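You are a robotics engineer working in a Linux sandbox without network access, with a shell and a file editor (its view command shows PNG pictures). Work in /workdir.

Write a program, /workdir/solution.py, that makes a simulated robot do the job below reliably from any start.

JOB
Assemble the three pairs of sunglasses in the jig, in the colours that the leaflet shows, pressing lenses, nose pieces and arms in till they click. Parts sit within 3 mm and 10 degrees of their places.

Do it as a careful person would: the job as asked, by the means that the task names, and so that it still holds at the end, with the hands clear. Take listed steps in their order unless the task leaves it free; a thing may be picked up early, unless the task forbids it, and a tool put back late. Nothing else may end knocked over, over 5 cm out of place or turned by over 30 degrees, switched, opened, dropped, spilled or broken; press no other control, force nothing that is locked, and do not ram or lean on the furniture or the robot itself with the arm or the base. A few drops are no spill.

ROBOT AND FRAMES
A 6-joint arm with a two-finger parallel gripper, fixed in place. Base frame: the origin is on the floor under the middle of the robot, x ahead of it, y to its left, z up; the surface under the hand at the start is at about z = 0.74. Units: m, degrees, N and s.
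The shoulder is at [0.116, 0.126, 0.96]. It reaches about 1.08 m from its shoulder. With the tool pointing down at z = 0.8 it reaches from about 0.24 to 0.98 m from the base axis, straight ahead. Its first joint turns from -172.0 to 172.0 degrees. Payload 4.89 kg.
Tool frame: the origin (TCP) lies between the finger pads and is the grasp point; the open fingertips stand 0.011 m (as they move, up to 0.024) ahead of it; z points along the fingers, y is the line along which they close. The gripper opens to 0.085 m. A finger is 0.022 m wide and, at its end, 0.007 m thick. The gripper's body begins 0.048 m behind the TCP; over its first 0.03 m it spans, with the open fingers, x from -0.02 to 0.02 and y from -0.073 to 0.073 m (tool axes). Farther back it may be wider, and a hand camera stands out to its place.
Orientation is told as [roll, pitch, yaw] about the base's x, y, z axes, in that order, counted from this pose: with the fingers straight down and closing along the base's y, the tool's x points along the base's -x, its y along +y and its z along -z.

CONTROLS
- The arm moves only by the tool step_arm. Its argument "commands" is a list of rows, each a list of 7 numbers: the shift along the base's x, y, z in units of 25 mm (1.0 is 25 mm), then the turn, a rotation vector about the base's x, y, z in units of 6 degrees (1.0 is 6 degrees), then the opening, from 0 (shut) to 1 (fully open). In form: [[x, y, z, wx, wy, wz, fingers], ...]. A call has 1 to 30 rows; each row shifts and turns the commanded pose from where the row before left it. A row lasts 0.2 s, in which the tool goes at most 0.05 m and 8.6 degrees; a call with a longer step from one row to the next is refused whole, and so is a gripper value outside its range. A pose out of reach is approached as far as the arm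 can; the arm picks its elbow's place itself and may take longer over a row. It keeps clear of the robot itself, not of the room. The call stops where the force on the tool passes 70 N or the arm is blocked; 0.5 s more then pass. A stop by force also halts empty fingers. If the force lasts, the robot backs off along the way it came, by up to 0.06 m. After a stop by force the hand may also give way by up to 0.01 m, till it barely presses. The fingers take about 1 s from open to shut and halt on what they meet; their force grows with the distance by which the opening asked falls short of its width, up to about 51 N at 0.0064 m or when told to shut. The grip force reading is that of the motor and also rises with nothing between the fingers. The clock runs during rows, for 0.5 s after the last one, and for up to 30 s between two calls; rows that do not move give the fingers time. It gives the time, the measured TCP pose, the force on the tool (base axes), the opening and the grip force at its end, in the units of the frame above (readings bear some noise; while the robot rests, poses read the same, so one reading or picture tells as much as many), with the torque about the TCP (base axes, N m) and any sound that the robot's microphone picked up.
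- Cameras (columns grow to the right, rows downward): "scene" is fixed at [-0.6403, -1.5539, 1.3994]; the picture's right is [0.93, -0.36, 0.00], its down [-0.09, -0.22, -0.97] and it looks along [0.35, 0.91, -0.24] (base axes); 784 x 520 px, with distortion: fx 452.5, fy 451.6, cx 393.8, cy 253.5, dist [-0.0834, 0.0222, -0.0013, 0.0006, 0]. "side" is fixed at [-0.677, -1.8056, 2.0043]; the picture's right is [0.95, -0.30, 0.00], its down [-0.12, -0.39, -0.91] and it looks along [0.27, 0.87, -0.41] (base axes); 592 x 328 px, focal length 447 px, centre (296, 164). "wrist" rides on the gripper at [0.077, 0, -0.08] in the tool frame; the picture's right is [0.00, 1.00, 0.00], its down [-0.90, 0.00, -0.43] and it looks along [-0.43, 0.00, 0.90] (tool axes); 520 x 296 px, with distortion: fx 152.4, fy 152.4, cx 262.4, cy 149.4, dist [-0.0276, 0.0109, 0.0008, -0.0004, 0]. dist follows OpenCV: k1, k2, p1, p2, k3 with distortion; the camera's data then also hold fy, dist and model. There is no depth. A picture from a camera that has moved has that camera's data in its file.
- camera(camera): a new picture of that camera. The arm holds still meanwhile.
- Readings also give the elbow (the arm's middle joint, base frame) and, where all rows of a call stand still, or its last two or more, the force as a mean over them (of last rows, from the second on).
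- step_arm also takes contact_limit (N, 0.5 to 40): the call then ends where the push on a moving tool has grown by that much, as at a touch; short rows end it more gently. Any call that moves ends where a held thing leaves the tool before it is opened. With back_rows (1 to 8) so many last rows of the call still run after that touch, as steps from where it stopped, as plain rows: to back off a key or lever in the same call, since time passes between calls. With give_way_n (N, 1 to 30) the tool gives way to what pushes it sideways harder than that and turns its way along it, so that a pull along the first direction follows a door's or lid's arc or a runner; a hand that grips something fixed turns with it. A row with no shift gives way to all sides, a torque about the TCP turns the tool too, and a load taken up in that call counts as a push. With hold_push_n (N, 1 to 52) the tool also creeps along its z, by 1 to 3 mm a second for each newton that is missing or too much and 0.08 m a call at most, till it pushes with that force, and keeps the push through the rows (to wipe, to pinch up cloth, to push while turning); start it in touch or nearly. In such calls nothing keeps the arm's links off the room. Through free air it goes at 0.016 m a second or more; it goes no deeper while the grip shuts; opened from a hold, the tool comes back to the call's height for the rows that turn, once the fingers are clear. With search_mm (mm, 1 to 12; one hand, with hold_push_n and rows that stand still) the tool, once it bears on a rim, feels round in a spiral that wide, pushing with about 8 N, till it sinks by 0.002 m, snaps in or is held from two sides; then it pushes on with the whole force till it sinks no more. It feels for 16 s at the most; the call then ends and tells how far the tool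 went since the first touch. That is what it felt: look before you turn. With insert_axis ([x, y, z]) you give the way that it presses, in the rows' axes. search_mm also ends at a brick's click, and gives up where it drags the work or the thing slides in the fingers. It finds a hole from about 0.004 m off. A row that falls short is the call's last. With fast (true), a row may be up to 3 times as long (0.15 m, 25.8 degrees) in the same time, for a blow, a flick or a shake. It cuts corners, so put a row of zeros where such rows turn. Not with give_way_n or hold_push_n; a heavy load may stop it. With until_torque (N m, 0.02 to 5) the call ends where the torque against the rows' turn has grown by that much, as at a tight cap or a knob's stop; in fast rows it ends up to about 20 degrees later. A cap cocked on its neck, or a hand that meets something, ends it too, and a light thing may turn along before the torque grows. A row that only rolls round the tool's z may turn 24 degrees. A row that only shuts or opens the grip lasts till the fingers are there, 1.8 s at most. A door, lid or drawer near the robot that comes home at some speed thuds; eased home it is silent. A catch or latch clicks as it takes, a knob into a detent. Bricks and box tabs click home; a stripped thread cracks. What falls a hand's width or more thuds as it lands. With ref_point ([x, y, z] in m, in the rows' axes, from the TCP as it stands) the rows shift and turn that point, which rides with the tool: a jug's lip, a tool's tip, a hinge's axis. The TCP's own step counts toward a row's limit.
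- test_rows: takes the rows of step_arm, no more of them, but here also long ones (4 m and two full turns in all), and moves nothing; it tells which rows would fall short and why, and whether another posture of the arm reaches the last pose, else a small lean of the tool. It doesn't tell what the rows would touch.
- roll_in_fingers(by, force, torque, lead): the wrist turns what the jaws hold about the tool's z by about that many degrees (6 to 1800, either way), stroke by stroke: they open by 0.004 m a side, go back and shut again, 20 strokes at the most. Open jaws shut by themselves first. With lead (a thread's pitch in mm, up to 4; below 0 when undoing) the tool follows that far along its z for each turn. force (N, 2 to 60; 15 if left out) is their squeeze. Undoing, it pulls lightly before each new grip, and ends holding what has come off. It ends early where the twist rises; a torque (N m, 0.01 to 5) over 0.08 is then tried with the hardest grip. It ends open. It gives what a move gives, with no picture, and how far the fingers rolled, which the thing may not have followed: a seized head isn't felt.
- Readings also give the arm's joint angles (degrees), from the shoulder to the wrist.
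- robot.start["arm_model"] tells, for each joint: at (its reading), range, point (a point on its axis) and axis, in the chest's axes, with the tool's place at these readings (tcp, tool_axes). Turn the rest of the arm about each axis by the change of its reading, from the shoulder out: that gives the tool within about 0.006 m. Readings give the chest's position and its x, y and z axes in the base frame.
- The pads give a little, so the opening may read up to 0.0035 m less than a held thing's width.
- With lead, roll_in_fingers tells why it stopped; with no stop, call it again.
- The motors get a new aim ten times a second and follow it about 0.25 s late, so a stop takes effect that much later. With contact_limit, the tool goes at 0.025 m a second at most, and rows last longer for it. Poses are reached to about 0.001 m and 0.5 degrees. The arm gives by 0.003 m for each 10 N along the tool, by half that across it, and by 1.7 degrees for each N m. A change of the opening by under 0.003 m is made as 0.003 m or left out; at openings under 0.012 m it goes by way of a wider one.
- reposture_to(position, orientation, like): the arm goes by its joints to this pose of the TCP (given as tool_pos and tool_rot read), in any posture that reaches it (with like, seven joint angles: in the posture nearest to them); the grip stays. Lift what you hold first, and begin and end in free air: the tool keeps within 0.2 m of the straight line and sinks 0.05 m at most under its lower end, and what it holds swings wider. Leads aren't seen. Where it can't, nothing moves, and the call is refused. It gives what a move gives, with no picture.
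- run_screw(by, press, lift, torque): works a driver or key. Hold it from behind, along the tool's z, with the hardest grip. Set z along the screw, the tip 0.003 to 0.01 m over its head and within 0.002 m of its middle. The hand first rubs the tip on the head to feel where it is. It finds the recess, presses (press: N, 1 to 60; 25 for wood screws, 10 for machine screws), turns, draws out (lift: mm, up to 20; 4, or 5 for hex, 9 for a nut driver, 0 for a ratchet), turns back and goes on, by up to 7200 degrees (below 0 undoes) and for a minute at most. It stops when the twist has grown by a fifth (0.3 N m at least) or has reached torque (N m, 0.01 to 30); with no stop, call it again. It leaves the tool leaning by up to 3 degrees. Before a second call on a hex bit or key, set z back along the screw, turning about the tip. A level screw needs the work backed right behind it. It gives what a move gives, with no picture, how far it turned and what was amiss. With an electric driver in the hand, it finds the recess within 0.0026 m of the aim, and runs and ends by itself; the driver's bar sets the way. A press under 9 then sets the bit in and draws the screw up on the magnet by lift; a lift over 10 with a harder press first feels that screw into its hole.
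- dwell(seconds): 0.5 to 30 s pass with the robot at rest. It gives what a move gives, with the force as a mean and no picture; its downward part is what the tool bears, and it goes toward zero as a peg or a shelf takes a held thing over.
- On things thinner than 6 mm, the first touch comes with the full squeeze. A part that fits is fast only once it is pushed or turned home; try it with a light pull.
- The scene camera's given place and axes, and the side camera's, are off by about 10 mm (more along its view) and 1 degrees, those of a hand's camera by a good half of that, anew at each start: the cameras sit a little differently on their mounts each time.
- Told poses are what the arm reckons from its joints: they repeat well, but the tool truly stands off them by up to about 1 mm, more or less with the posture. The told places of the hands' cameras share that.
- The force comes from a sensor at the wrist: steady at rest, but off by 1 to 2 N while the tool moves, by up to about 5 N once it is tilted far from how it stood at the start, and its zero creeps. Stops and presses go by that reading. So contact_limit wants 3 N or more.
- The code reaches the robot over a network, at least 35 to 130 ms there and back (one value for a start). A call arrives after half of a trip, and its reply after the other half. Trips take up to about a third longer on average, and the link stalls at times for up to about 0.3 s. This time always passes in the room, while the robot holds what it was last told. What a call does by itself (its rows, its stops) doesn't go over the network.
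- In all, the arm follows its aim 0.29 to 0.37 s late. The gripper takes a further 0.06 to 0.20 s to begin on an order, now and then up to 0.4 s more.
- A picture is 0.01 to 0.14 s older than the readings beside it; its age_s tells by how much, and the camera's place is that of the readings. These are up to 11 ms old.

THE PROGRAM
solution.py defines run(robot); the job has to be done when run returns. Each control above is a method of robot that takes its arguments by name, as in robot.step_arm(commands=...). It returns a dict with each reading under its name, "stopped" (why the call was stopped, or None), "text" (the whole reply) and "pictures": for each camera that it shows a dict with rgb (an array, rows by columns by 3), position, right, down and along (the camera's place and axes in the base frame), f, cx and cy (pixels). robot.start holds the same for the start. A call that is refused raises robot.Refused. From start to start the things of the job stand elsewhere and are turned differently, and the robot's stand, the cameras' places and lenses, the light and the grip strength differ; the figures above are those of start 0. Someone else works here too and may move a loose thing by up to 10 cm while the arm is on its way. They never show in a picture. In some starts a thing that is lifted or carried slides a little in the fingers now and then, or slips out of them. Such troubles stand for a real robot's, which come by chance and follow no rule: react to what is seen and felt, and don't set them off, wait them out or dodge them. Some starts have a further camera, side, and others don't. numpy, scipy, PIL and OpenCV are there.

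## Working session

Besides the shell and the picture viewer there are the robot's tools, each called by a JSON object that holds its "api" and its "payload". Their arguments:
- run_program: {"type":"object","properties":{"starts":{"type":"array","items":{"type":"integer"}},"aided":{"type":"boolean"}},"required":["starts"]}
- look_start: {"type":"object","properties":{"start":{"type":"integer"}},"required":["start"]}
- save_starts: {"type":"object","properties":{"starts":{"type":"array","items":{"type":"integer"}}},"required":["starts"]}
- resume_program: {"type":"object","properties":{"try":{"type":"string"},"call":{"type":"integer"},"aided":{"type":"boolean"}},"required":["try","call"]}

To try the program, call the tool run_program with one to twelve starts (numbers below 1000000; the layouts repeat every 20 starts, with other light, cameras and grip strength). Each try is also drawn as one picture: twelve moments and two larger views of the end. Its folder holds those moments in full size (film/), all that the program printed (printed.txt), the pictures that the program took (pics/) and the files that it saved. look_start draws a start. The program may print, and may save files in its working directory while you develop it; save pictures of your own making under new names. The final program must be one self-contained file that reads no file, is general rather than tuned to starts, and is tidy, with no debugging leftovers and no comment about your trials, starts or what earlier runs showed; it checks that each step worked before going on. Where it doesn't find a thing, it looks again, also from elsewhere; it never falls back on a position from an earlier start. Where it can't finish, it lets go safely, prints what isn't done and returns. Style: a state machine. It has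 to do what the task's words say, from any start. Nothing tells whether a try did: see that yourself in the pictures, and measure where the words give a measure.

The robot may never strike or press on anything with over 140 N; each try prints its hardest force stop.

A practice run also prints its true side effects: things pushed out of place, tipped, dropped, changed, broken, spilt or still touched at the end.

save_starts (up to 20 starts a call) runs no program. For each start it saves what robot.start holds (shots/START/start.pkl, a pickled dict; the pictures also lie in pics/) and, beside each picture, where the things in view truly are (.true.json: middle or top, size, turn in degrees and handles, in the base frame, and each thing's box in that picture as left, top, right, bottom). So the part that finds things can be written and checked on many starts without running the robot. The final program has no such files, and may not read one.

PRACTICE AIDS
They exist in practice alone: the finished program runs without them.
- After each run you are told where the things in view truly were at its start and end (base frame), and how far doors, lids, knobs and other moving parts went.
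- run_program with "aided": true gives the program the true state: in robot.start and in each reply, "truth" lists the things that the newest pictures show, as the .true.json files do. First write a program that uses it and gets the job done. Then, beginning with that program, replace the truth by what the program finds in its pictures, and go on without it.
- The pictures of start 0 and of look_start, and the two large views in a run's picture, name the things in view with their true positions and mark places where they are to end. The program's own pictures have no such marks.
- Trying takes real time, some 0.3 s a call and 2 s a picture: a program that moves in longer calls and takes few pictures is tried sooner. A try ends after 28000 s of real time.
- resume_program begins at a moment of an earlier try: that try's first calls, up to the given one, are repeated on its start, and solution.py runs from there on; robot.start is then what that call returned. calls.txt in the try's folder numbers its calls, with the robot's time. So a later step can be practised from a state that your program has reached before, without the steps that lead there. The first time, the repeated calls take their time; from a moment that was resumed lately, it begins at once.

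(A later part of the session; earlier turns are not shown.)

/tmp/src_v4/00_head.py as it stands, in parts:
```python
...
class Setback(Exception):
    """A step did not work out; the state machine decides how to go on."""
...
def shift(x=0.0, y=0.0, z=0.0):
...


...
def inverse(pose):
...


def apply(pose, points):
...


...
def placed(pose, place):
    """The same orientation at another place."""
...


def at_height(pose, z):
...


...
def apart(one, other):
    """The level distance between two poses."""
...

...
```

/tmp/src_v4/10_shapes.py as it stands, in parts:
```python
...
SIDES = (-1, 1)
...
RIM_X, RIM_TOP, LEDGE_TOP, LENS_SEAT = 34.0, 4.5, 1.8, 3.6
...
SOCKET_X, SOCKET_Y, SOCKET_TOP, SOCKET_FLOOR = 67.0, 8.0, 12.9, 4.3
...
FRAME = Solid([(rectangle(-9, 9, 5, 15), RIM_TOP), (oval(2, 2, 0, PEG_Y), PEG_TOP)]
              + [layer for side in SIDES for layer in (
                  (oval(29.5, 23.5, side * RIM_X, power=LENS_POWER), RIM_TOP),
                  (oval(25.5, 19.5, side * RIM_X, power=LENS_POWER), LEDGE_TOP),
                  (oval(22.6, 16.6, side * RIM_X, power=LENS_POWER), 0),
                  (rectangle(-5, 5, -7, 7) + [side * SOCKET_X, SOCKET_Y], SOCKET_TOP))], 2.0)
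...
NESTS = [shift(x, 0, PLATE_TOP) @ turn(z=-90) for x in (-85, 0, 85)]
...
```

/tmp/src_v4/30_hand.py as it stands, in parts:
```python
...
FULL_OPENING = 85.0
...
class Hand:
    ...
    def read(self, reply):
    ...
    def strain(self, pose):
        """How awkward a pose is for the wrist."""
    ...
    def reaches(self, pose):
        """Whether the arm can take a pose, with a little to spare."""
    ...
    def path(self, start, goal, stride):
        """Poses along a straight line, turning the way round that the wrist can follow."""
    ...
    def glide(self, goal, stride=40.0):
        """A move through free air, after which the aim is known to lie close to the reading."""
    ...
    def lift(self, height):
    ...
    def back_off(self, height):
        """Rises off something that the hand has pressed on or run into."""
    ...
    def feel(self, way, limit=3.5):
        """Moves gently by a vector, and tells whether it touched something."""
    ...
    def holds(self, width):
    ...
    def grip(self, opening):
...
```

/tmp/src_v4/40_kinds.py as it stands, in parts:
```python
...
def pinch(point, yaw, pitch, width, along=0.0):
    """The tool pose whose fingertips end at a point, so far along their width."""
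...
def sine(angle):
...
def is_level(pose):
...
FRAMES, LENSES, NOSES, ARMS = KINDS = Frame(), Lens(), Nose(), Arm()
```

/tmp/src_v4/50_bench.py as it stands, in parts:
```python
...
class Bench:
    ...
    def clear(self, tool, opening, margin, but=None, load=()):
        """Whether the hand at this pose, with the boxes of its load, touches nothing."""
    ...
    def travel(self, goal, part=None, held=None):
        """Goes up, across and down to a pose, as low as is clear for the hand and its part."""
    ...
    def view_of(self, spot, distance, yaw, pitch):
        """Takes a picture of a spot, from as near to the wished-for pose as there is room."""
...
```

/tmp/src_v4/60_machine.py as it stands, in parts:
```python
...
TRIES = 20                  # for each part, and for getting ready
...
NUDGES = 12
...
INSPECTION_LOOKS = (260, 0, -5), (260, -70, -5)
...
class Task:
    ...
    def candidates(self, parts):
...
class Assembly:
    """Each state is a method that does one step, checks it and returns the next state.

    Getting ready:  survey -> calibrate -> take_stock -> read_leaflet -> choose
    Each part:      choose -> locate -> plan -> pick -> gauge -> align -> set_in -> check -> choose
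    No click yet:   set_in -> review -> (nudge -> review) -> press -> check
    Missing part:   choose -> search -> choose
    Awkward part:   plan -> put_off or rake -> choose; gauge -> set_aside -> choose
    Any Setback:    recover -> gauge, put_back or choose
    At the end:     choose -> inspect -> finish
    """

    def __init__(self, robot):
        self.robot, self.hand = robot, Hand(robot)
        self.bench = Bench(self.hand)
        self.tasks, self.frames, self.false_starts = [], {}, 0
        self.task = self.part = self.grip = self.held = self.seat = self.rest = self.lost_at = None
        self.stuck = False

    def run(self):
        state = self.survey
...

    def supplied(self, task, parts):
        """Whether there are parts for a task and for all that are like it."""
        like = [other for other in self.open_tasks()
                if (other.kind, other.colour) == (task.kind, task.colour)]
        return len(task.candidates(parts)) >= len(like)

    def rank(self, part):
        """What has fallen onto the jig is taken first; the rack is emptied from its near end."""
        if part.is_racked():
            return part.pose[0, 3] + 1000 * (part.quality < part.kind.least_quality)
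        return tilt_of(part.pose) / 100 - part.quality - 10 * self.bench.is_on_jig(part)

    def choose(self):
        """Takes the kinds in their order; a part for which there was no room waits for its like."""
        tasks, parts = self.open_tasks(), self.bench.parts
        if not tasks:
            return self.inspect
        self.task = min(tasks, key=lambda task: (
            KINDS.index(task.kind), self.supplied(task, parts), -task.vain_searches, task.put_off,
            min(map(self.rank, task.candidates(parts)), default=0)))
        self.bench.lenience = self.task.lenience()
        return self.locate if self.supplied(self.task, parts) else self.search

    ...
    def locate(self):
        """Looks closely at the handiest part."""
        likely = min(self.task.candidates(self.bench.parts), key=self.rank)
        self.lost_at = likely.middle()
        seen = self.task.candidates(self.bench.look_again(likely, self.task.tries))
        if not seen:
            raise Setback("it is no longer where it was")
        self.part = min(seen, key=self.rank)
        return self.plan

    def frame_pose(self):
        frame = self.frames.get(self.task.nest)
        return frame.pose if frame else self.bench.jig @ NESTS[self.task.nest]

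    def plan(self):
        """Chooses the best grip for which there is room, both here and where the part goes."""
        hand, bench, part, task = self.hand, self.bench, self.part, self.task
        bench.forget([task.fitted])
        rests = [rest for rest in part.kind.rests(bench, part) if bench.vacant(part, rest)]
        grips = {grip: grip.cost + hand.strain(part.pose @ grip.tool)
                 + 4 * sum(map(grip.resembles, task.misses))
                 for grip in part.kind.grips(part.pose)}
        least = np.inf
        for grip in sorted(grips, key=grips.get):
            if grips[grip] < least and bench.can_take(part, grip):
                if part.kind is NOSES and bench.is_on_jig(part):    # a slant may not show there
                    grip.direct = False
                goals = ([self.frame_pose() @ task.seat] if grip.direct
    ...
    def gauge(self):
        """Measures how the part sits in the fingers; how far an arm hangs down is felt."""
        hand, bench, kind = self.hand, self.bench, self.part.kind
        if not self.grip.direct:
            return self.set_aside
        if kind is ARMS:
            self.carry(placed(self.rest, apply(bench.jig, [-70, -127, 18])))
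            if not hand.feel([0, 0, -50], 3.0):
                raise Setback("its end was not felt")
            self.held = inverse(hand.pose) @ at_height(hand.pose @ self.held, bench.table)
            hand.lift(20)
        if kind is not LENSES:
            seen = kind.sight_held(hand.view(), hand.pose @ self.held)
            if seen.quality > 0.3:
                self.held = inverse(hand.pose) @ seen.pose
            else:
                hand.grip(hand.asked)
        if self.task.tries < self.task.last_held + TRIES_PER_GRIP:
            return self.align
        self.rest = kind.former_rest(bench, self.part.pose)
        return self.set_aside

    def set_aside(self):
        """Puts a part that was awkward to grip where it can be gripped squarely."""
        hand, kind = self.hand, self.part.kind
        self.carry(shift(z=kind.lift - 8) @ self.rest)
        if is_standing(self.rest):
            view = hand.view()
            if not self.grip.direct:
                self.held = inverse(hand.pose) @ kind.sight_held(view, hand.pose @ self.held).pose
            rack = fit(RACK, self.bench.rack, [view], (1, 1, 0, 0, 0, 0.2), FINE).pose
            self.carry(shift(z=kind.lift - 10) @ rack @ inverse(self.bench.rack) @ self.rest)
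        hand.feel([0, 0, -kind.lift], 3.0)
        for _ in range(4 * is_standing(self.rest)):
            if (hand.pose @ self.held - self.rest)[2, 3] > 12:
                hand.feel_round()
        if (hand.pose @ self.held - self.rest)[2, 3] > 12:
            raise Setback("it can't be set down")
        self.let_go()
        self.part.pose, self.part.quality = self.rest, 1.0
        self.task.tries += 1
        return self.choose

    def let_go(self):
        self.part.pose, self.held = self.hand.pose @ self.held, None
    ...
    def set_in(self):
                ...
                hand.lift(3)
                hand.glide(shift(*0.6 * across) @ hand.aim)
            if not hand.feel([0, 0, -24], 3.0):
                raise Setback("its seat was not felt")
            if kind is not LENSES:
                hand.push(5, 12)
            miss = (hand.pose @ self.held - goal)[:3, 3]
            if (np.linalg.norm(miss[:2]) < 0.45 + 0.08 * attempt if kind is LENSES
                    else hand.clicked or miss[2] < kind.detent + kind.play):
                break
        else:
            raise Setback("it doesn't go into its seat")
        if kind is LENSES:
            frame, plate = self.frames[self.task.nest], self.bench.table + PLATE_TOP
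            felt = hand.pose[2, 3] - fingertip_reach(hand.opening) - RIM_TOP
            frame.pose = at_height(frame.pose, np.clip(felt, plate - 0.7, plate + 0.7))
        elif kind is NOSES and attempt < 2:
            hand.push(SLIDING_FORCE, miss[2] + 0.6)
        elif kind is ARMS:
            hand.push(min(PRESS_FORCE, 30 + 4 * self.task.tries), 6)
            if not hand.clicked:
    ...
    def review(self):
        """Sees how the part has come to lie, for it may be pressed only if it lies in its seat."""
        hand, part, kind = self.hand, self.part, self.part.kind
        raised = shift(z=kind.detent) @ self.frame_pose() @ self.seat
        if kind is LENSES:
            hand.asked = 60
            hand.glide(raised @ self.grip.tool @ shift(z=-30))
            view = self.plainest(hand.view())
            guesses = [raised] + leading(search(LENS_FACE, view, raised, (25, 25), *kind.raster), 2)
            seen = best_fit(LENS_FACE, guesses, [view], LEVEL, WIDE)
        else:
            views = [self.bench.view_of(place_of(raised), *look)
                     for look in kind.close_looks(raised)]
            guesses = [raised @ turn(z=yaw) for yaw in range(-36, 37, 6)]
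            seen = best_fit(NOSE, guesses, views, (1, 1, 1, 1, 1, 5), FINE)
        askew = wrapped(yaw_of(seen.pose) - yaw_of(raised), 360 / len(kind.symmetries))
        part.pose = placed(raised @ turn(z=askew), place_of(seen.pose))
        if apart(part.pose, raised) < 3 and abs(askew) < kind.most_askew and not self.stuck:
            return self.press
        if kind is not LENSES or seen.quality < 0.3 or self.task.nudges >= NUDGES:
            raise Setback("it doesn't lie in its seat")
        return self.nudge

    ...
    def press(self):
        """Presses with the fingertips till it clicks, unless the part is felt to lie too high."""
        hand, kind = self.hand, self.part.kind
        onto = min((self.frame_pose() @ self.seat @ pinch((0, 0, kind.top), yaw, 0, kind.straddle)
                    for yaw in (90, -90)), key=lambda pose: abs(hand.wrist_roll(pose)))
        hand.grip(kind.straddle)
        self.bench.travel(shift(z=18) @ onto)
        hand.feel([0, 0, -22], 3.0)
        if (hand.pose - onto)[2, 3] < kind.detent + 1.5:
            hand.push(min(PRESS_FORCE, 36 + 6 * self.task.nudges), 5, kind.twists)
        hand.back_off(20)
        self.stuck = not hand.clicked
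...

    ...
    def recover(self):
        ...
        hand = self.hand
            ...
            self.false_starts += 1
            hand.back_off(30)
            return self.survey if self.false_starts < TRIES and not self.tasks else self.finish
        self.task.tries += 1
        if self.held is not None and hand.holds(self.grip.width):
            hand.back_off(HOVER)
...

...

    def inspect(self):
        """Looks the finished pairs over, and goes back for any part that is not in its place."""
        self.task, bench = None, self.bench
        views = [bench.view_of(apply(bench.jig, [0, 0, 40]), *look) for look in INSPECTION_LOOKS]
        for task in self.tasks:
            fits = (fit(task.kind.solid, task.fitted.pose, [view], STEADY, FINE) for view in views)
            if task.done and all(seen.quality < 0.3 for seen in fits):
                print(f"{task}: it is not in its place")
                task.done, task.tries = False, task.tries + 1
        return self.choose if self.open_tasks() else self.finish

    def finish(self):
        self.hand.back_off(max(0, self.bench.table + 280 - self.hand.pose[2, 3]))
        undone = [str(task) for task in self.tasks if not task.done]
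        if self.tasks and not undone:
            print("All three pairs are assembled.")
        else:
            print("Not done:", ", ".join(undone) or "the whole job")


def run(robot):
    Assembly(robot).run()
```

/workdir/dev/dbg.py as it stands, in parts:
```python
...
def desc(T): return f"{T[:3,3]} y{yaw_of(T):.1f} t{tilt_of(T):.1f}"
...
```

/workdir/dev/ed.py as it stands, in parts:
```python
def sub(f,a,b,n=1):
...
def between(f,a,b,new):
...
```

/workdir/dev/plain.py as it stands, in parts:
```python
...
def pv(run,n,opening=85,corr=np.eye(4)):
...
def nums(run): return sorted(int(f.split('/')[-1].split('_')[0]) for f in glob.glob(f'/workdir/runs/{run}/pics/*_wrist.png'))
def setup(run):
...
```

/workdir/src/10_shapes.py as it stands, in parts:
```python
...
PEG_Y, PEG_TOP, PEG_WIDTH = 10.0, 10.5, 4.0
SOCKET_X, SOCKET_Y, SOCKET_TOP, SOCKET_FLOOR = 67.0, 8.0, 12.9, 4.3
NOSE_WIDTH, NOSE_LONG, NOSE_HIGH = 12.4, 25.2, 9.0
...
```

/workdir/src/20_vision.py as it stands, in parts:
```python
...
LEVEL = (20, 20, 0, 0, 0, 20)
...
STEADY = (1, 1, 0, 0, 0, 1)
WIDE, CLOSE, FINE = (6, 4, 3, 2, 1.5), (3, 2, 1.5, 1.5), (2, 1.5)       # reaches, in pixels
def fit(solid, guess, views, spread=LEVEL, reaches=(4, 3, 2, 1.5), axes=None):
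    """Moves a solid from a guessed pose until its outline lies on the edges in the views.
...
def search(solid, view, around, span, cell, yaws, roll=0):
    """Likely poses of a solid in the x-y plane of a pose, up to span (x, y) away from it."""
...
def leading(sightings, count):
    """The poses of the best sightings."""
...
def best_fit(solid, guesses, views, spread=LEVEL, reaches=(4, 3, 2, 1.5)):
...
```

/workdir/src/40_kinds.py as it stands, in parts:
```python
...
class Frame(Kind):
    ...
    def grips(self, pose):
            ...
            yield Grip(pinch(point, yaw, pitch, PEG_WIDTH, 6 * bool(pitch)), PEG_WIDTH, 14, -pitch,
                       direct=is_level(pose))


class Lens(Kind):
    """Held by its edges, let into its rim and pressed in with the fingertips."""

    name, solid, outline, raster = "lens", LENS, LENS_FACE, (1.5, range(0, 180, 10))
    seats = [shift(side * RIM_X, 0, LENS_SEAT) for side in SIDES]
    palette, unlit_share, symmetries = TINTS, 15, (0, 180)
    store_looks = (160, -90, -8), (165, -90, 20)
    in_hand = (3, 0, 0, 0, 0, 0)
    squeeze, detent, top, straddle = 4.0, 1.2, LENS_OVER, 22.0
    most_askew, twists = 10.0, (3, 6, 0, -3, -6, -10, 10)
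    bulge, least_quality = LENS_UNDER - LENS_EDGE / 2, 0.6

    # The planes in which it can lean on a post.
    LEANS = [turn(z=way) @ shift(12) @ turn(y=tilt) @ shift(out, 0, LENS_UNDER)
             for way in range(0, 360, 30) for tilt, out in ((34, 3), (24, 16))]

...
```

View /workdir/v/a.png

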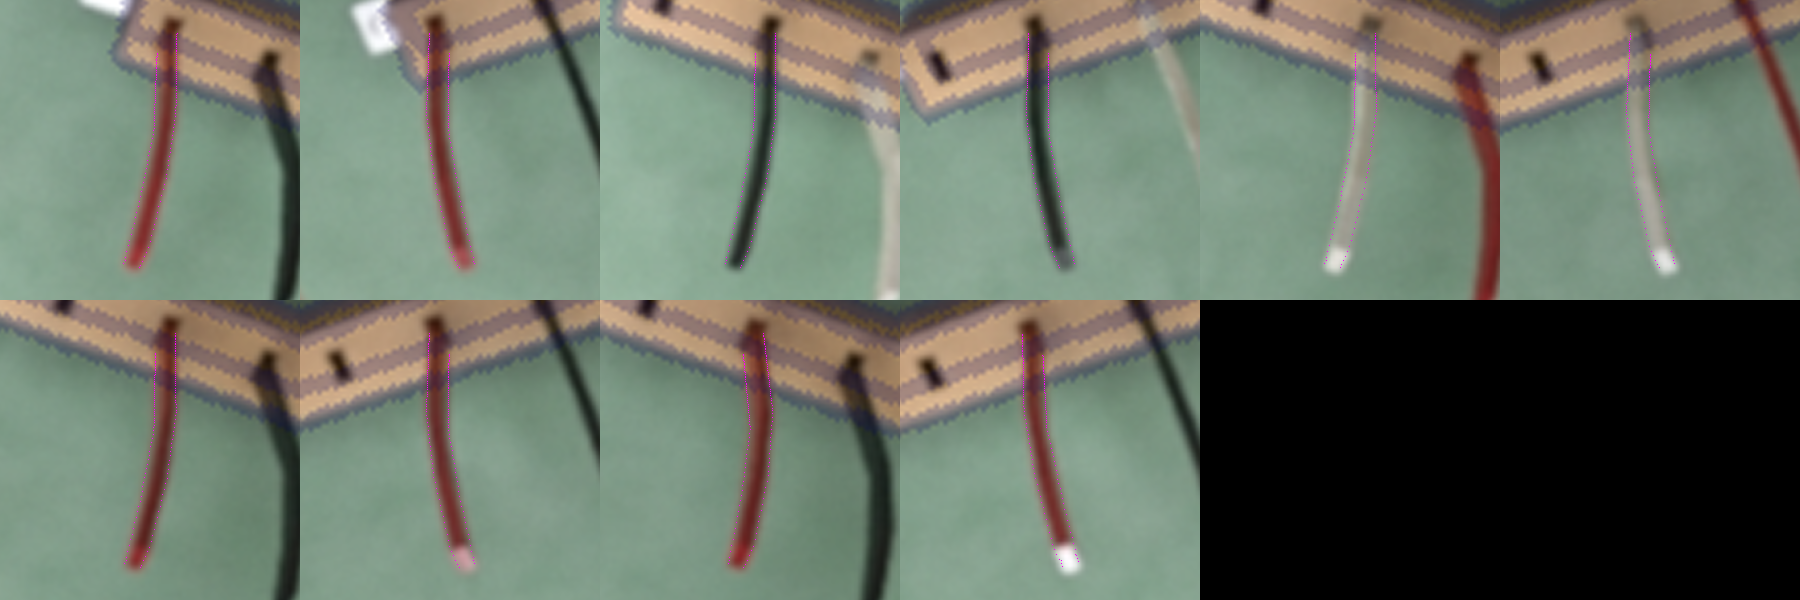

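```bash
cd /workdir && python - <<'P'
import glob,re,collections,numpy as np
np.set_printoptions(precision=1,suppress=True,linewidth=200)
first=[];att=collections.Counter();lean=[];odd=[]
for f in sorted(glob.glob('runs/0[45][369]_*/log.txt')):
    blocks=re.split(r'\n(?=\[\d+s)',open(f).read())
    for b in blocks:
        h=b.split('\n')[0]
        if ' arm ' not in h: continue
        if 'set_in' in h:
            z=[float(re.search(r'miss \[(.*?)\]',l).group(1).split()[2]) for l in b.split('\n') if l.startswith('   push (5')]
            if z:
                first.append(z[0]);att[len(z)]+=1
                if len(z)>1: odd.append((f[5:17],h[:14],z,'SETBACK' in b))
        if 'gauge' in h:
            d=[np.array(re.search(r' d\[(.*?)\]',l).group(1).split(),float) for l in b.split('\n') if 'fit sight_held' in l]
            if d: lean.append(sum(d))
print(len(first),np.histogram(first,np.arange(-5,16))[0],sorted(att.items()))
for o in odd: print(o)
L=np.array(lean); n=np.linalg.norm(L[:,:2],axis=1); print(L.mean(0),L.std(0),np.percentile(n,[50,75,90,95,98,100]))
P
grep -n "arm of" -A14 runs/056_start139/log.txt | sed -n 18,62p | cut -c1-170
```

```text
199 [  0   0   0   0   0  31 146   3   2   2   1   7   7   0   0   0   0   0   0   0] [(1, 68), (2, 117), (3, 8), (5, 1), (8, 1), (14, 4)]
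('049_start110', '[1046s c708] s', [0.3, 0.3], False)
('049_start110', '[1100s c738] s', [0.2, 0.2], False)
('049_start110', '[1160s c777] s', [1.4, 0.1], False)
('049_start110', '[1219s c815] s', [1.3, 0.3], False)
('049_start110', '[1274s c849] s', [1.2, 0.2], False)
('049_start110', '[1329s c883] s', [1.3, 0.4], False)
('049_start115', '[1292s c810] s', [1.1, 0.1], False)
('049_start115', '[1497s c919] s', [1.1, -0.0], False)
('049_start115', '[1552s c952] s', [0.7, 0.5], False)
('049_start115', '[1604s c982] s', [1.0, -0.1], False)
('049_start115', '[1658s c1014] ', [1.7, 0.1], False)
('049_start115', '[1717s c1055] ', [0.4, 0.5], False)
('049_start120', '[1179s c778] s', [0.7, 0.7], False)
('049_start120', '[1238s c816] s', [6.2, 6.2, 6.1, 6.2, 6.2, 6.2, 6.1, 6.2, 6.2, 6.0, 6.2, 6.4, 6.0, 6.2], True)
('049_start120', '[1364s c937] s', [3.2, 2.4], False)
('049_start120', '[1424s c977] s', [1.4, 0.7], False)
('049_start120', '[1801s c1171] ', [0.1, 0.3], False)
('049_start120', '[2012s c1279] ', [1.5, 0.8], False)
('049_start120', '[2068s c1314] ', [1.5, 0.4], False)
('049_start121', '[1100s c699] s', [1.4, 0.4], False)
('049_start121', '[1158s c733] s', [1.1, -0.0], False)
('049_start121', '[1215s c767] s', [1.2, 0.4], False)
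('049_start121', '[1271s c800] s', [0.1, 0.1], False)
('049_start121', '[1325s c830] s', [1.2, -0.0], False)
('049_start121', '[1382s c865] s', [0.1, 0.1], False)
('049_start122', '[1100s c694] s', [1.3, 0.2], False)
('049_start122', '[1159s c728] s', [1.4, 0.6], False)
('049_start122', '[1215s c761] s', [1.3, 0.2], False)
('049_start122', '[1271s c794] s', [1.5, 0.5], False)
('049_start122', '[1328s c828] s', [1.3, 0.6], False)
('049_start122', '[1388s c868] s', [7.8, 1.4, 0.2], False)
('049_start123', '[983s c643] se', [1.4, 0.5], False)
('049_start123', '[1039s c676] s', [1.1, 0.1], False)
('049_start123', '[1095s c709] s', [1.2, 0.1], False)
('049_start123', '[1153s c747] s', [0.2, 0.2], False)
('049_start123', '[1205s c777] s', [1.1, 0.3], False)
('049_start123', '[1260s c811] s', [1.3, 0.1], False)
('053_start124', '[1058s c715] s', [1.5, 0.5], False)
('053_start124', '[1112s c747] s', [1.6, 0.5], False)
('053_start124', '[1165s c778] s', [1.1, 0.5], False)
('053_start124', '[1222s c817] s', [1.2, 0.1], False)
('053_start124', '[1275s c849] s', [1.3, 0.4], False)
('053_start124', '[1327s c882] s', [7.6, 1.3, 0.2], False)
('053_start125', '[1073s c723] s', [4.7, 4.7, 4.7, 4.9, 4.8, 4.7, 5.0, 4.7, 4.7, 4.8, 4.7, 4.8, 4.8, 4.8], True)
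('053_start125', '[1194s c843] s', [1.1, -0.0], False)
('053_start125', '[1248s c874] s', [1.5, 0.2], False)
('053_start125', '[1496s c1003] ', [1.1, 0.7], False)
('053_start125', '[1550s c1036] ', [1.3, 0.1], False)
('053_start125', '[1605s c1069] ', [1.1, 0.2], False)
('053_start125', '[1658s c1101] ', [1.4, 0.2], False)
('053_start126', '[1054s c657] s', [1.2, 0.3], False)
('053_start126', '[1112s c690] s', [1.3, 0.7], False)
('053_start126', '[1170s c722] s', [1.4, 0.5], False)
('053_start126', '[1226s c755] s', [1.4, 0.2], False)
('053_start126', '[1283s c788] s', [1.6, -0.0], False)
('053_start126', '[1337s c820] s', [1.4, 0.2], False)
('053_start127', '[1240s c798] s', [1.5, 0.4], False)
('053_start127', '[1296s c832] s', [1.4, 0.3], False)
('053_start127', '[1353s c866] s', [1.2, 0.4], False)
('053_start127', '[1406s c899] s', [1.5, 0.1], False)
('053_start127', '[1459s c931] s', [1.4, 0.4], False)
('053_start127', '[1513s c964] s', [0.4, 0.3], False)
('053_start128', '[1145s c732] s', [2.2, 0.7], False)
('053_start128', '[1208s c774] s', [0.1, 0.1], False)
('053_start128', '[1261s c804] s', [0.4, 0.4], False)
('053_start128', '[1312s c834] s', [1.2, 0.4], False)
('053_start128', '[1367s c867] s', [1.3, 0.3], False)
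('053_start128', '[1428s c908] s', [1.4, 0.7], False)
('053_start129', '[1081s c709] s', [1.2, -0.0], False)
('053_start129', '[1137s c742] s', [1.6, 0.4], False)
('053_start129', '[1196s c776] s', [2.2, 1.2], False)
('053_start129', '[1256s c816] s', [0.9, -5.0], True)
('053_start129', '[1291s c847] s', [1.3, -5.8], True)
('053_start129', '[1330s c883] s', [1.2, -10.2], True)
('053_start129', '[1367s c915] s', [0.9, -4.6], True)
('053_start129', '[1405s c949] s', [1.1, -12.3], True)
('053_start129', '[1461s c991] s', [1.1, -0.4], True)
('053_start129', '[1497s c1024] ', [0.8, 0.5], True)
('053_start129', '[1534s c1059] ', [1.0, 0.6], True)
('053_start129', '[1577s c1100] ', [6.4, 1.1, 0.9], True)
('053_start129', '[1621s c1141] ', [0.8, 0.6], True)
('053_start129', '[1659s c1177] ', [7.2, 1.3, 0.6], True)
('053_start129', '[1709s c1226] ', [6.9, 1.4, 0.9], True)
('053_start129', '[1757s c1273] ', [1.0, 0.3], True)
('053_start129', '[1799s c1313] ', [0.6, -3.5], True)
('053_start129', '[1842s c1354] ', [6.6, 6.4, 7.1, 6.0, 7.2, 6.1, 1.2, 0.8], True)
('053_start129', '[1931s c1442] ', [6.5, 1.2, 0.5], True)
('053_start129', '[1975s c1483] ', [1.4, 0.9], True)
('053_start129', '[2015s c1522] ', [6.4, 6.0, 7.2, 1.4, 0.7], True)
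('053_start131', '[1127s c708] s', [1.2, 0.0], False)
('053_start131', '[1185s c741] s', [1.2, 0.1], False)
('053_start131', '[1240s c773] s', [1.2, 0.4], False)
('053_start131', '[1296s c806] s', [0.4, 0.4], False)
('053_start131', '[1354s c843] s', [1.4, 0.2], False)
('053_start131', '[1409s c876] s', [1.3, 0.1], False)
('053_start132', '[1019s c657] s', [1.2, -0.0], False)
('053_start132', '[1076s c690] s', [1.1, -0.1], False)
('053_start132', '[1138s c731] s', [1.9, 0.2], False)
('053_start132', '[1199s c771] s', [1.3, 0.1], False)
('053_start132', '[1254s c804] s', [1.2, -0.1], False)
('053_start132', '[1310s c837] s', [1.0, 0.1], False)
('053_start133', '[1482s c901] s', [1.3, 0.2], False)
('053_start133', '[1537s c933] s', [1.3, 0.3], False)
('053_start133', '[1592s c965] s', [0.9, -0.1], False)
('053_start133', '[1649s c998] s', [0.0, 0.0], False)
('053_start133', '[1701s c1028] ', [1.6, 0.7], False)
('053_start133', '[1757s c1061] ', [1.2, 0.1], False)
('053_start134', '[1334s c799] s', [1.0, -0.1], False)
('053_start134', '[1392s c833] s', [1.3, 0.3], False)
('053_start134', '[1449s c866] s', [1.1, 0.3], False)
('053_start134', '[1503s c899] s', [1.2, 0.2], False)
('053_start134', '[1900s c1100] ', [1.1, 0.2], False)
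('053_start134', '[1957s c1134] ', [7.0, 1.2, 0.7], False)
('053_start136', '[1034s c670] s', [1.1, 0.5], False)
('053_start136', '[1092s c704] s', [1.4, 0.9], False)
('053_start136', '[1149s c736] s', [1.4, 0.4], False)
('053_start136', '[1211s c777] s', [1.2, 0.4], False)
('053_start136', '[1343s c855] s', [7.2, 1.3, 0.3], False)
('053_start136', '[1407s c897] s', [1.2, 0.1], False)
('053_start72/', '[1023s c713] s', [1.1, -0.1], False)
('053_start72/', '[1080s c747] s', [1.3, -0.1], False)
('053_start72/', '[1134s c780] s', [1.2, -0.1], False)
('053_start72/', '[1191s c820] s', [0.4, 0.4], False)
('053_start72/', '[1246s c857] s', [0.3, 0.3], False)
('053_start72/', '[1299s c888] s', [0.1, 0.1], False)
('056_start138', '[1088s c681] s', [4.7, 4.7, 4.7, 4.7, 4.7, 4.9, 4.7, 4.8, 4.9, 4.8, 4.9, 5.1, 4.7, 4.6], True)
('056_start138', '[1222s c801] s', [5.5, 5.2, 5.5, 5.4, 5.5, 5.4, 5.4, 5.4, 5.5, 5.3, 5.4, 5.5, 5.4, 5.4], True)
('056_start138', '[1971s c1104] ', [1.4, 0.1], False)
('056_start138', '[2139s c1203] ', [7.6, 1.6], False)
('056_start139', '[1444s c912] s', [6.6, 1.2], False)
('056_start141', '[1708s c1063] ', [7.9, 1.0], False)
[ 0.3 -0.1  0. ] [0.8 1.1 0.1] [0.8 1.3 1.6 1.9 2.4 9.3]
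461-   !! heard: snap [761.2  -3.  872.5] y0.3 t0.6 [-0.5 -0.8 10.8] 3.9
462-   push (30, 6) None [760.4  -2.8 872.7] y0.3 t0.3 peak [-0.5 -0.8 10.8] miss [0.5 0.1 0.1] 
463:[1347s c858] check red arm of pair 2
464:[1347s c858] choose red arm of pair 2
465:[1347s c858] locate black arm of pair 3
466-   look #188 arm [ 689. -461.  813.] 24 
467-      black [2.  2.2 1.5] q0.99 [ 688.8 -450.2  745.1] y-172.5 t89.8 
468:[1356s c863] plan black arm of pair 3
469-   grip [  2. 119.   0.] y116.6 t90.0 4.0 17 0.0 True False take [ 689.2 -455.6  864. ] y89.8 t1.7
470:[1356s c863] pick black arm of pair 3
471-   feel False [ 689.9 -455.2  863.1] y90.1 t1.8 [ 1.4 -0.1  0.3] miss [-157.8 -450.6   84.1]
472-   grip 0.0 -> 3.9 40.3N [ 689.9 -455.2  863.2] y90.1 t1.8 [ 1.7 -0.1  0.2]
473:[1376s c870] gauge black arm of pair 3
474-   feel True [ 682.9 -196.6  857.4] y0.9 t0.5 [ 0.8 -0.7  0. ] miss [-162.4 -192.9  -15.9]
475-   fit sight_held arm #189 q0.95 [ 685.4 -196.8  759.8] y-89.4 t0.4 d[ 0.  -0.1  0. ] r[-0.1 -0.  -0. ] 
476-   fit sight_held arm #189 q0.99 [ 684.8 -196.8  759.8] y-89.4 t0.2 d[-0.6 -0.  -0. ] r[-0.   0.3  0. ] 
477:[1385s c875] align black arm of pair 3
478-   fit align frame #190 q0.72 [838.9 -71.  750.8] y-89.9 t0.0 d[-0.6 -0.5  0. ] r[0.  0.  0.2] 
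479:[1388s c878] set_in black arm of pair 3
480-   feel True [845.6  -4.2 873.5] y0.4 t0.5 [ 1.2 -1.1  1. ] miss [ 0.5 -0.5  1.1]
481-   push (5, 12) None [845.6  -4.2 873.5] y0.4 t0.5 peak [ 0.5 -1.1  6.7] miss [ 0.5 -0.5  1.1] 
482-   !! heard: snap [845.8  -4.1 872.3] y0.4 t0.4 [ 0.1 -0.9 14.8] 3.9
483-   push (30, 6) None [845.5  -4.  872.8] y0.4 t0.5 peak [ 0.1 -0.9 14.8] miss [ 0.4 -0.3  0.4] 
484:[1405s c892] check black arm of pair 3
485:[1405s c892] choose black arm of pair 3
486:[1405s c892] locate white arm of pair 1
487-   look #192 arm [ 729.2 -460.7  813.1] 24 
488-      white [9.7 9.1 7.8] q0.87 [ 728.9 -450.5  745.1] y-171.7 t89.7 
489:[1412s c897] plan white arm of pair 1
490-   grip [  2. 119.   0.] y116.6 t90.0 4.0 17 0.0 True False take [ 729.5 -456.2  864. ] y89.8 t1.8
491:[1412s c897] pick white arm of pair 1
492-   feel False [ 730.1 -457.2  863.4] y90.0 t2.0 [ 1.5 -0.8  0.6] miss [  51.3 -452.7   84.5]
493-   grip 0.0 -> 3.9 40.4N [ 730.1 -457.2  863.4] y90.0 t2.0 [ 1.4 -0.9  0.4]
494:[1432s c904] gauge white arm of pair 1
495-   feel True [ 681.9 -198.1  857.6] y0.4 t0.5 [ 1.8 -1.2  0.8] miss [   6.8 -194.5  -15.8]
496-   fit sight_held arm #193 q0.79 [ 685.9 -198.2  759.9] y-89.8 t0.3 d[-0.   0.1  0. ] r[0.1 0.  0. ] 
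497-   fit sight_held arm #193 q0.99 [ 685.3 -198.2  759.9] y-89.8 t0.1 d[-0.6 -0.  -0. ] r[-0.   0.4 -0. ] 
498:[1441s c909] align white arm of pair 1
499-   fit align frame #194 q0.89 [670.2 -71.1 750.7] y-90.1 t0.0 d[ 0.8 -0.8  0. ] r[ 0.  0. -0.] 
500:[1444s c912] set_in white arm of pair 1
501-   feel True [675.9  -4.1 879.8] y-0.1 t0.9 [ 1.2 -0.7  0.4] miss [ 1.1 -0.4  7.3]
502-   push (5, 12) None [675.8  -4.2 879.1] y-0.1 t0.9 peak [ 0.  -0.2  7.8] miss [ 1.  -0.5  6.6] 
503-   feel True [675.5  -3.9 873.7] y-0.1 t0.9 [ 1.4 -1.2  1.4] miss [ 0.9 -0.   1.2]
504-   push (5, 12) None [675.6  -3.9 873.7] y-0.1 t0.9 peak [ 0.3 -1.1  7.7] miss [ 1.  -0.   1.2] 
505-   !! heard: snap [675.8  -3.8 872.8] y-0.1 t0.7 [ 1.2 -1.   7.4] 3.9
```

```bash
cd /workdir && export OMP_NUM_THREADS=1 OPENBLAS_NUM_THREADS=1 PYTHONPATH=$PYTHONPATH:dev:. && nproc && cat dev/ed.py && cat > dev/t_stray.py <<'P'
from plain import *
import multiprocessing as mp, os
def cached(run):
    f=f'/tmp/setup_{run}.pk'
    if not os.path.exists(f):
        A=setup(run); pickle.dump((A.hand.correction,{k:v for k,v in vars(A.bench).items() if k not in('hand','parts')}),open(f,'wb'))
    return pickle.load(open(f,'rb'))
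def one(run):
    corr,b=cached(run); V=[pv(run,n,85,corr) for n in nums(run)[-2:]]; out=run
    for nest in NESTS:
        home=b['jig']@nest
        found=search(FRAME,V[-1],home,(40,40),2.0,range(-40,41,4))
        seen=best_fit(FRAME,leading(found,3),V,(20,20,1,2,1,20),CLOSE)
        lv=best_fit(FRAME,leading(found,3),V,LEVEL,CLOSE)
        st=lambda s:np.linalg.norm((apply(s.pose,FRAME.points)-apply(home,FRAME.points))[:,:2],axis=1).max()
        th=fit(FRAME,home,V,(.1,.1,0,0,0,.1),FINE)
        out+=f" | {st(seen):.1f} q{seen.quality:.2f} lv {st(lv):.1f} q{lv.quality:.2f} home {th.quality:.2f}"
        if st(lv)>4: out+=f' <{desc(seen.pose)} / {desc(lv.pose)}>'
    return out
if __name__=='__main__':
    runs=[r[5:] for r in sorted(glob.glob('runs/05[89]_*'))]
    with mp.Pool(4) as p:
        for o in p.imap(one,runs): print(o,flush=True)
P
time python dev/t_stray.py
```

```text
1
def sub(f,a,b,n=1):
    f=_f(f); s=open(f).read(); assert a in s,(f,a); open(f,'w').write(s.replace(a,b) if n==0 else s.replace(a,b,n))
def between(f,a,b,new):
    f=_f(f); s=open(f).read(); i=s.index(a); j=s.index(b,i+1) if b else len(s); open(f,'w').write(s[:i]+new+s[j:])
def _f(f):
    import glob
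    return glob.glob(f'/workdir/src/{f:02d}_*.py')[0] if isinstance(f,int) else f
058_start200 | 0.9 q0.61 lv 0.9 q0.61 home 0.60 | 0.5 q0.56 lv 0.7 q0.56 home 0.57 | 2.2 q0.72 lv 1.9 q0.71 home 0.65
058_start201 | 1.1 q0.61 lv 1.1 q0.61 home 0.59 | 1.3 q0.58 lv 1.3 q0.58 home 0.55 | 1.6 q0.73 lv 2.0 q0.72 home 0.68
058_start202 | 1.7 q0.50 lv 1.7 q0.49 home 0.45 | 1.3 q0.51 lv 1.6 q0.50 home 0.41 | 1.3 q0.64 lv 1.7 q0.63 home 0.60
058_start203 | 1.3 q0.53 lv 1.3 q0.52 home 0.49 | 2.0 q0.49 lv 2.5 q0.48 home 0.42 | 1.1 q0.63 lv 1.4 q0.61 home 0.57
058_start204 | 0.9 q0.53 lv 0.9 q0.53 home 0.50 | 2.2 q0.44 lv 1.8 q0.43 home 0.39 | 0.8 q0.61 lv 1.5 q0.57 home 0.55
058_start205 | 1.4 q0.60 lv 1.4 q0.59 home 0.57 | 1.6 q0.57 lv 1.7 q0.57 home 0.53 | 1.5 q0.72 lv 1.6 q0.72 home 0.66
058_start206 | 1.2 q0.52 lv 1.2 q0.52 home 0.49 | 1.3 q0.49 lv 1.5 q0.47 home 0.43 | 0.8 q0.65 lv 1.0 q0.64 home 0.62
058_start207 | 1.0 q0.63 lv 1.0 q0.63 home 0.59 | 1.8 q0.56 lv 1.4 q0.56 home 0.54 | 2.0 q0.70 lv 1.5 q0.70 home 0.69
058_start208 | 1.9 q0.52 lv 1.9 q0.51 home 0.44 | 1.3 q0.47 lv 1.7 q0.46 home 0.44 | 0.7 q0.62 lv 0.9 q0.60 home 0.58
058_start209 | 1.5 q0.55 lv 1.6 q0.54 home 0.49 | 1.1 q0.53 lv 1.2 q0.52 home 0.49 | 0.8 q0.70 lv 0.9 q0.70 home 0.68
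058_start210 | 1.3 q0.52 lv 1.4 q0.52 home 0.48 | 0.7 q0.54 lv 0.6 q0.53 home 0.52 | 1.8 q0.68 lv 1.7 q0.67 home 0.65
058_start211 | 1.6 q0.54 lv 1.6 q0.54 home 0.48 | 1.1 q0.54 lv 1.0 q0.53 home 0.51 | 1.1 q0.67 lv 1.0 q0.66 home 0.65
059_start212 | 2.2 q0.52 lv 2.1 q0.52 home 0.46 | 1.0 q0.53 lv 1.4 q0.51 home 0.48 | 0.7 q0.67 lv 0.7 q0.67 home 0.65
059_start213 | 1.5 q0.54 lv 1.6 q0.54 home 0.49 | 1.5 q0.54 lv 0.9 q0.53 home 0.52 | 2.0 q0.65 lv 2.0 q0.65 home 0.60
059_start214 | 1.5 q0.56 lv 1.5 q0.56 home 0.49 | 1.5 q0.56 lv 1.3 q0.56 home 0.54 | 0.4 q0.70 lv 0.8 q0.70 home 0.69
059_start215 | 1.0 q0.54 lv 1.0 q0.54 home 0.52 | 0.9 q0.54 lv 1.0 q0.51 home 0.49 | 1.2 q0.66 lv 1.1 q0.65 home 0.64
059_start216 | 1.0 q0.54 lv 1.0 q0.52 home 0.50 | 2.4 q0.47 lv 2.8 q0.46 home 0.37 | 1.7 q0.62 lv 1.0 q0.60 home 0.59
059_start217 | 1.4 q0.54 lv 1.2 q0.52 home 0.48 | 1.7 q0.51 lv 1.7 q0.50 home 0.47 | 1.5 q0.65 lv 1.0 q0.65 home 0.63
059_start218 | 3.4 q0.45 lv 3.7 q0.44 home 0.42 | 22.2 q0.47 lv 21.9 q0.45 home 0.19 <[592.34 -18.92 750.13] yaw -97.2 tilt 2.3 / [592.39 -19.07 750.  ] yaw -97.0 tilt 0.0> | 1.4 q0.59 lv 0.9 q0.57 home 0.56
059_start219 | 1.5 q0.54 lv 1.3 q0.53 home 0.51 | 0.9 q0.53 lv 1.3 q0.52 home 0.48 | 0.9 q0.66 lv 1.0 q0.65 home 0.63
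059_start3329 | 0.7 q0.51 lv 0.7 q0.51 home 0.50 | 1.9 q0.48 lv 2.1 q0.47 home 0.43 | 1.3 q0.65 lv 0.3 q0.64 home 0.64
059_start47015 | 1.2 q0.54 lv 1.2 q0.54 home 0.49 | 1.9 q0.55 lv 2.2 q0.54 home 0.49 | 1.0 q0.68 lv 0.8 q0.68 home 0.68
059_start500004 | 1.2 q0.53 lv 1.2 q0.53 home 0.50 | 1.2 q0.53 lv 0.9 q0.52 home 0.51 | 0.5 q0.68 lv 0.5 q0.68 home 0.67
059_start777007 | 2.5 q0.47 lv 1.4 q0.43 home 0.42 | 1.0 q0.42 lv 1.3 q0.42 home 0.41 | 1.4 q0.53 lv 1.9 q0.51 home 0.45
real	1m41.051s
user	3m17.987s
sys	0m0.507s
```

```bash
cd /workdir && export OMP_NUM_THREADS=1 OPENBLAS_NUM_THREADS=1 PYTHONPATH=$PYTHONPATH:dev:. && python - <<'P'
from ed import *
# shapes
sub(10,"SOCKET_X, SOCKET_Y, SOCKET_TOP, SOCKET_FLOOR = 67.0, 8.0, 12.9, 4.3","SOCKET_X, SOCKET_Y, SOCKET_LONG, SOCKET_TOP, SOCKET_FLOOR = 67.0, 8.0, 14.0, 12.9, 4.3")
# frame kind
sub(40,'''                       direct=is_level(pose))


class Lens(Kind):''','''                       direct=is_level(pose))

    def socket_grips(self):
        """Tool poses that hold it by an empty socket, whatever else has been fitted to it."""
        return [pinch((side * SOCKET_X, SOCKET_Y, RIM_TOP + 1.0 + 5 * sine(pitch)), yaw, pitch,
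                      SOCKET_LONG, -6 * np.sign(pitch))
                for side, yaw, pitch in itertools.product(SIDES, (0, 180), (0, 28, -28))]

    def sight_strayed(self, views, home):
        """Its pose, if it clearly shows beside the place where it was put."""
        found = search(FRAME, views[-1], home, (40, 40), 2.0, range(-40, 41, 4))
        seen = best_fit(FRAME, leading(found, 3), views, LEVEL, CLOSE)
        stray = np.linalg.norm(apply(seen.pose - home, FRAME.points), axis=1).max()
        at_home = fit(FRAME, home, views, np.divide(STEADY, 10), FINE)
        return seen.pose if stray > 4.5 and seen.quality > at_home.quality + 0.08 else None


class Lens(Kind):''')
# machine
sub(60,'''    Awkward part:   plan -> put_off or rake -> choose; gauge -> set_aside -> choose
    Any Setback:    recover -> gauge, put_back or choose
''','''    Awkward part:   plan -> put_off or rake -> choose; gauge -> set_aside -> choose
    Fallen home:    locate -> adopt -> review
    Any Setback:    recover -> gauge or put_back, or inspect -> (reseat -> inspect) -> choose
''')
sub(60,'''        self.stuck = False

    def run(self):''','''        self.stuck, self.strayed = False, None

    def run(self):''')
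between(60,"    def supplied(self, task, parts):","    def rank(self, part):",'''    def tasks_like(self, task):
        return [other for other in self.open_tasks()
                if (other.kind, other.colour) == (task.kind, task.colour)]

    def supplied(self, task, parts):
        """Whether there are parts for a task and for all that are like it."""
        return len(task.candidates(parts)) >= len(self.tasks_like(task))

''')
sub(60,'''        if not tasks:
            return self.inspect
''','''        if not tasks:
            self.task = None
            return self.inspect
''')
sub(60,'''        self.part = min(seen, key=self.rank)
        return self.plan
''','''        self.part = min(seen, key=self.rank)
        for task in self.tasks_like(self.task):
            near = apart(self.part.pose, self.frame_pose() @ task.seat) < 5 + 3 * len(task.misses)
            if task.kind is LENSES and near and task.nudges < NUDGES:
                self.task = task
                return self.adopt
        return self.plan

    def adopt(self):
        """A lens that has fallen into its rim can't be gripped, and is treated as if set there."""
        self.seat, self.stuck, self.hand.clicked = self.task.seat, False, False
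        self.task.nudges += 1
        self.bench.travel(shift(z=40) @ self.onto_seat((0, 180), FULL_OPENING))
        return self.review

    def onto_seat(self, yaws, opening):
        """The handiest pose that puts the fingertips on top of the part in its seat."""
        seat, top = self.frame_pose() @ self.seat, (0, 0, self.part.kind.top)
        return min((seat @ pinch(top, yaw, 0, opening) for yaw in yaws), key=self.hand.strain)
''')
sub(60,'''            hand.glide(raised @ self.grip.tool @ shift(z=-30))
''','''            hand.glide(placed(hand.aim, apply(raised, [0, 0, 48.5])))
''')
between(60,"        onto = min((self.frame_pose() @ self.seat @ pinch((0, 0, kind.top)","        hand.grip(kind.straddle)",'''        onto = self.onto_seat((90, -90), kind.straddle)
''')
sub(60,'''            if seen.quality > 0.3:
                self.held = inverse(hand.pose) @ seen.pose
            else:
                hand.grip(hand.asked)
''','''            if seen.quality > 0.3:
                believed, self.held = hand.pose @ self.held, inverse(hand.pose) @ seen.pose
                if kind is ARMS and apart(seen.pose, believed) > 3:     # sunk looks like leaning
                    raise Setback("it has moved in the fingers")
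            else:
                hand.grip(hand.asked)
''')
sub(60,'''apply(bench.jig, [-70, -127, 18])))
            if not hand.feel([0, 0, -50], 3.0):''','''apply(bench.jig, [-70, -127, 26])))
            if not hand.feel([0, 0, -50], 3.0):''')
sub(60,'''                    else hand.clicked or miss[2] < kind.detent + kind.play):
                break
''','''                    else hand.clicked or miss[2] < kind.detent + kind.play):
                break
            if kind is ARMS and miss[2] > SOCKET_TOP - SOCKET_FLOOR + 1:
                raise Setback("it has slid down in the fingers")
''')
sub(60,'''        self.task.tries += 1
        return self.choose

    def let_go(self):''','''        self.task.tries += 1
        return self.inspect if self.grip.direct else self.choose

    def let_go(self):''')
sub(60,'''        hand.back_off(30)
        return self.choose

    def put_back(self):''','''        hand.back_off(30)
        return self.inspect if self.task.tries < TRIES else self.choose

    def put_back(self):''')
between(60,"    def inspect(self):","    def finish(self):",'''    def inspect(self):
        """Looks for frames that have left their nests, and in the end for any part that has."""
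        bench, open_tasks = self.bench, self.open_tasks()
        if any(task.kind is FRAMES for task in open_tasks):
            return self.choose
        views = [bench.view_of(apply(bench.jig, [0, 0, 40]), *look) for look in INSPECTION_LOOKS]
        for task in [task for task in self.tasks if task.done]:
            if task.kind is FRAMES:
                self.strayed = FRAMES.sight_strayed(views, task.fitted.pose)
                if self.strayed is not None:
                    self.task = task
                    return self.reseat
            fits = (fit(task.kind.solid, task.fitted.pose, [view], STEADY, FINE) for view in views)
            if not open_tasks and all(seen.quality < 0.3 for seen in fits):
                print(f"{task}: it is not in its place")
                task.done, task.tries = False, task.tries + 1
        return self.choose if self.open_tasks() else self.finish

    def reseat(self):
        """Lifts a frame that has been pushed out of its nest, and sets it back in."""
        hand, task, frame = self.hand, self.task, self.task.fitted
        print(f"{task}: it has left its nest")
        task.tries, opening = task.tries + 1, SOCKET_LONG + 14
        tools = [tool for tool in FRAMES.socket_grips()
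                 if all(hand.reaches(pose) and self.bench.clear(pose, opening, 5.0, frame)
                        for pose in (shift(z=z) @ end @ tool
                                     for end in (self.strayed, frame.pose) for z in (10, 40, 70)))]
        if not tools or task.tries >= TRIES:
            task.done, task.tries = False, TRIES
            return self.choose
        tool = min(tools, key=lambda tool: hand.strain(frame.pose @ tool))
        hand.asked = opening
        self.bench.travel(shift(z=20) @ self.strayed @ tool)
        hand.feel([0, 0, -19])
        hand.grip(0)
        if not hand.holds(SOCKET_LONG):
            raise Setback("the fingers missed it")
        hand.lift(8)
        hand.glide(at_height(frame.pose @ tool, hand.aim[2, 3]), 5.0)
        hand.feel([0, 0, -16])
        hand.grip(opening)
        hand.lift(30)
        return self.inspect

''')
P
dev/mk.sh; awk 'length>100' src/*.py; grep -n "misses" src/60_machine.py
```

```text
2183 solution.py
24:    misses: list = field(default_factory=list)      # the grips that have not got hold of it
189:            near = apart(self.part.pose, self.frame_pose() @ task.seat) < 5 + 3 * len(task.misses)
217:                 + 4 * sum(map(grip.resembles, task.misses))
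277:        self.task.misses.append(grip.tool)
291:        self.task.misses.pop()
```

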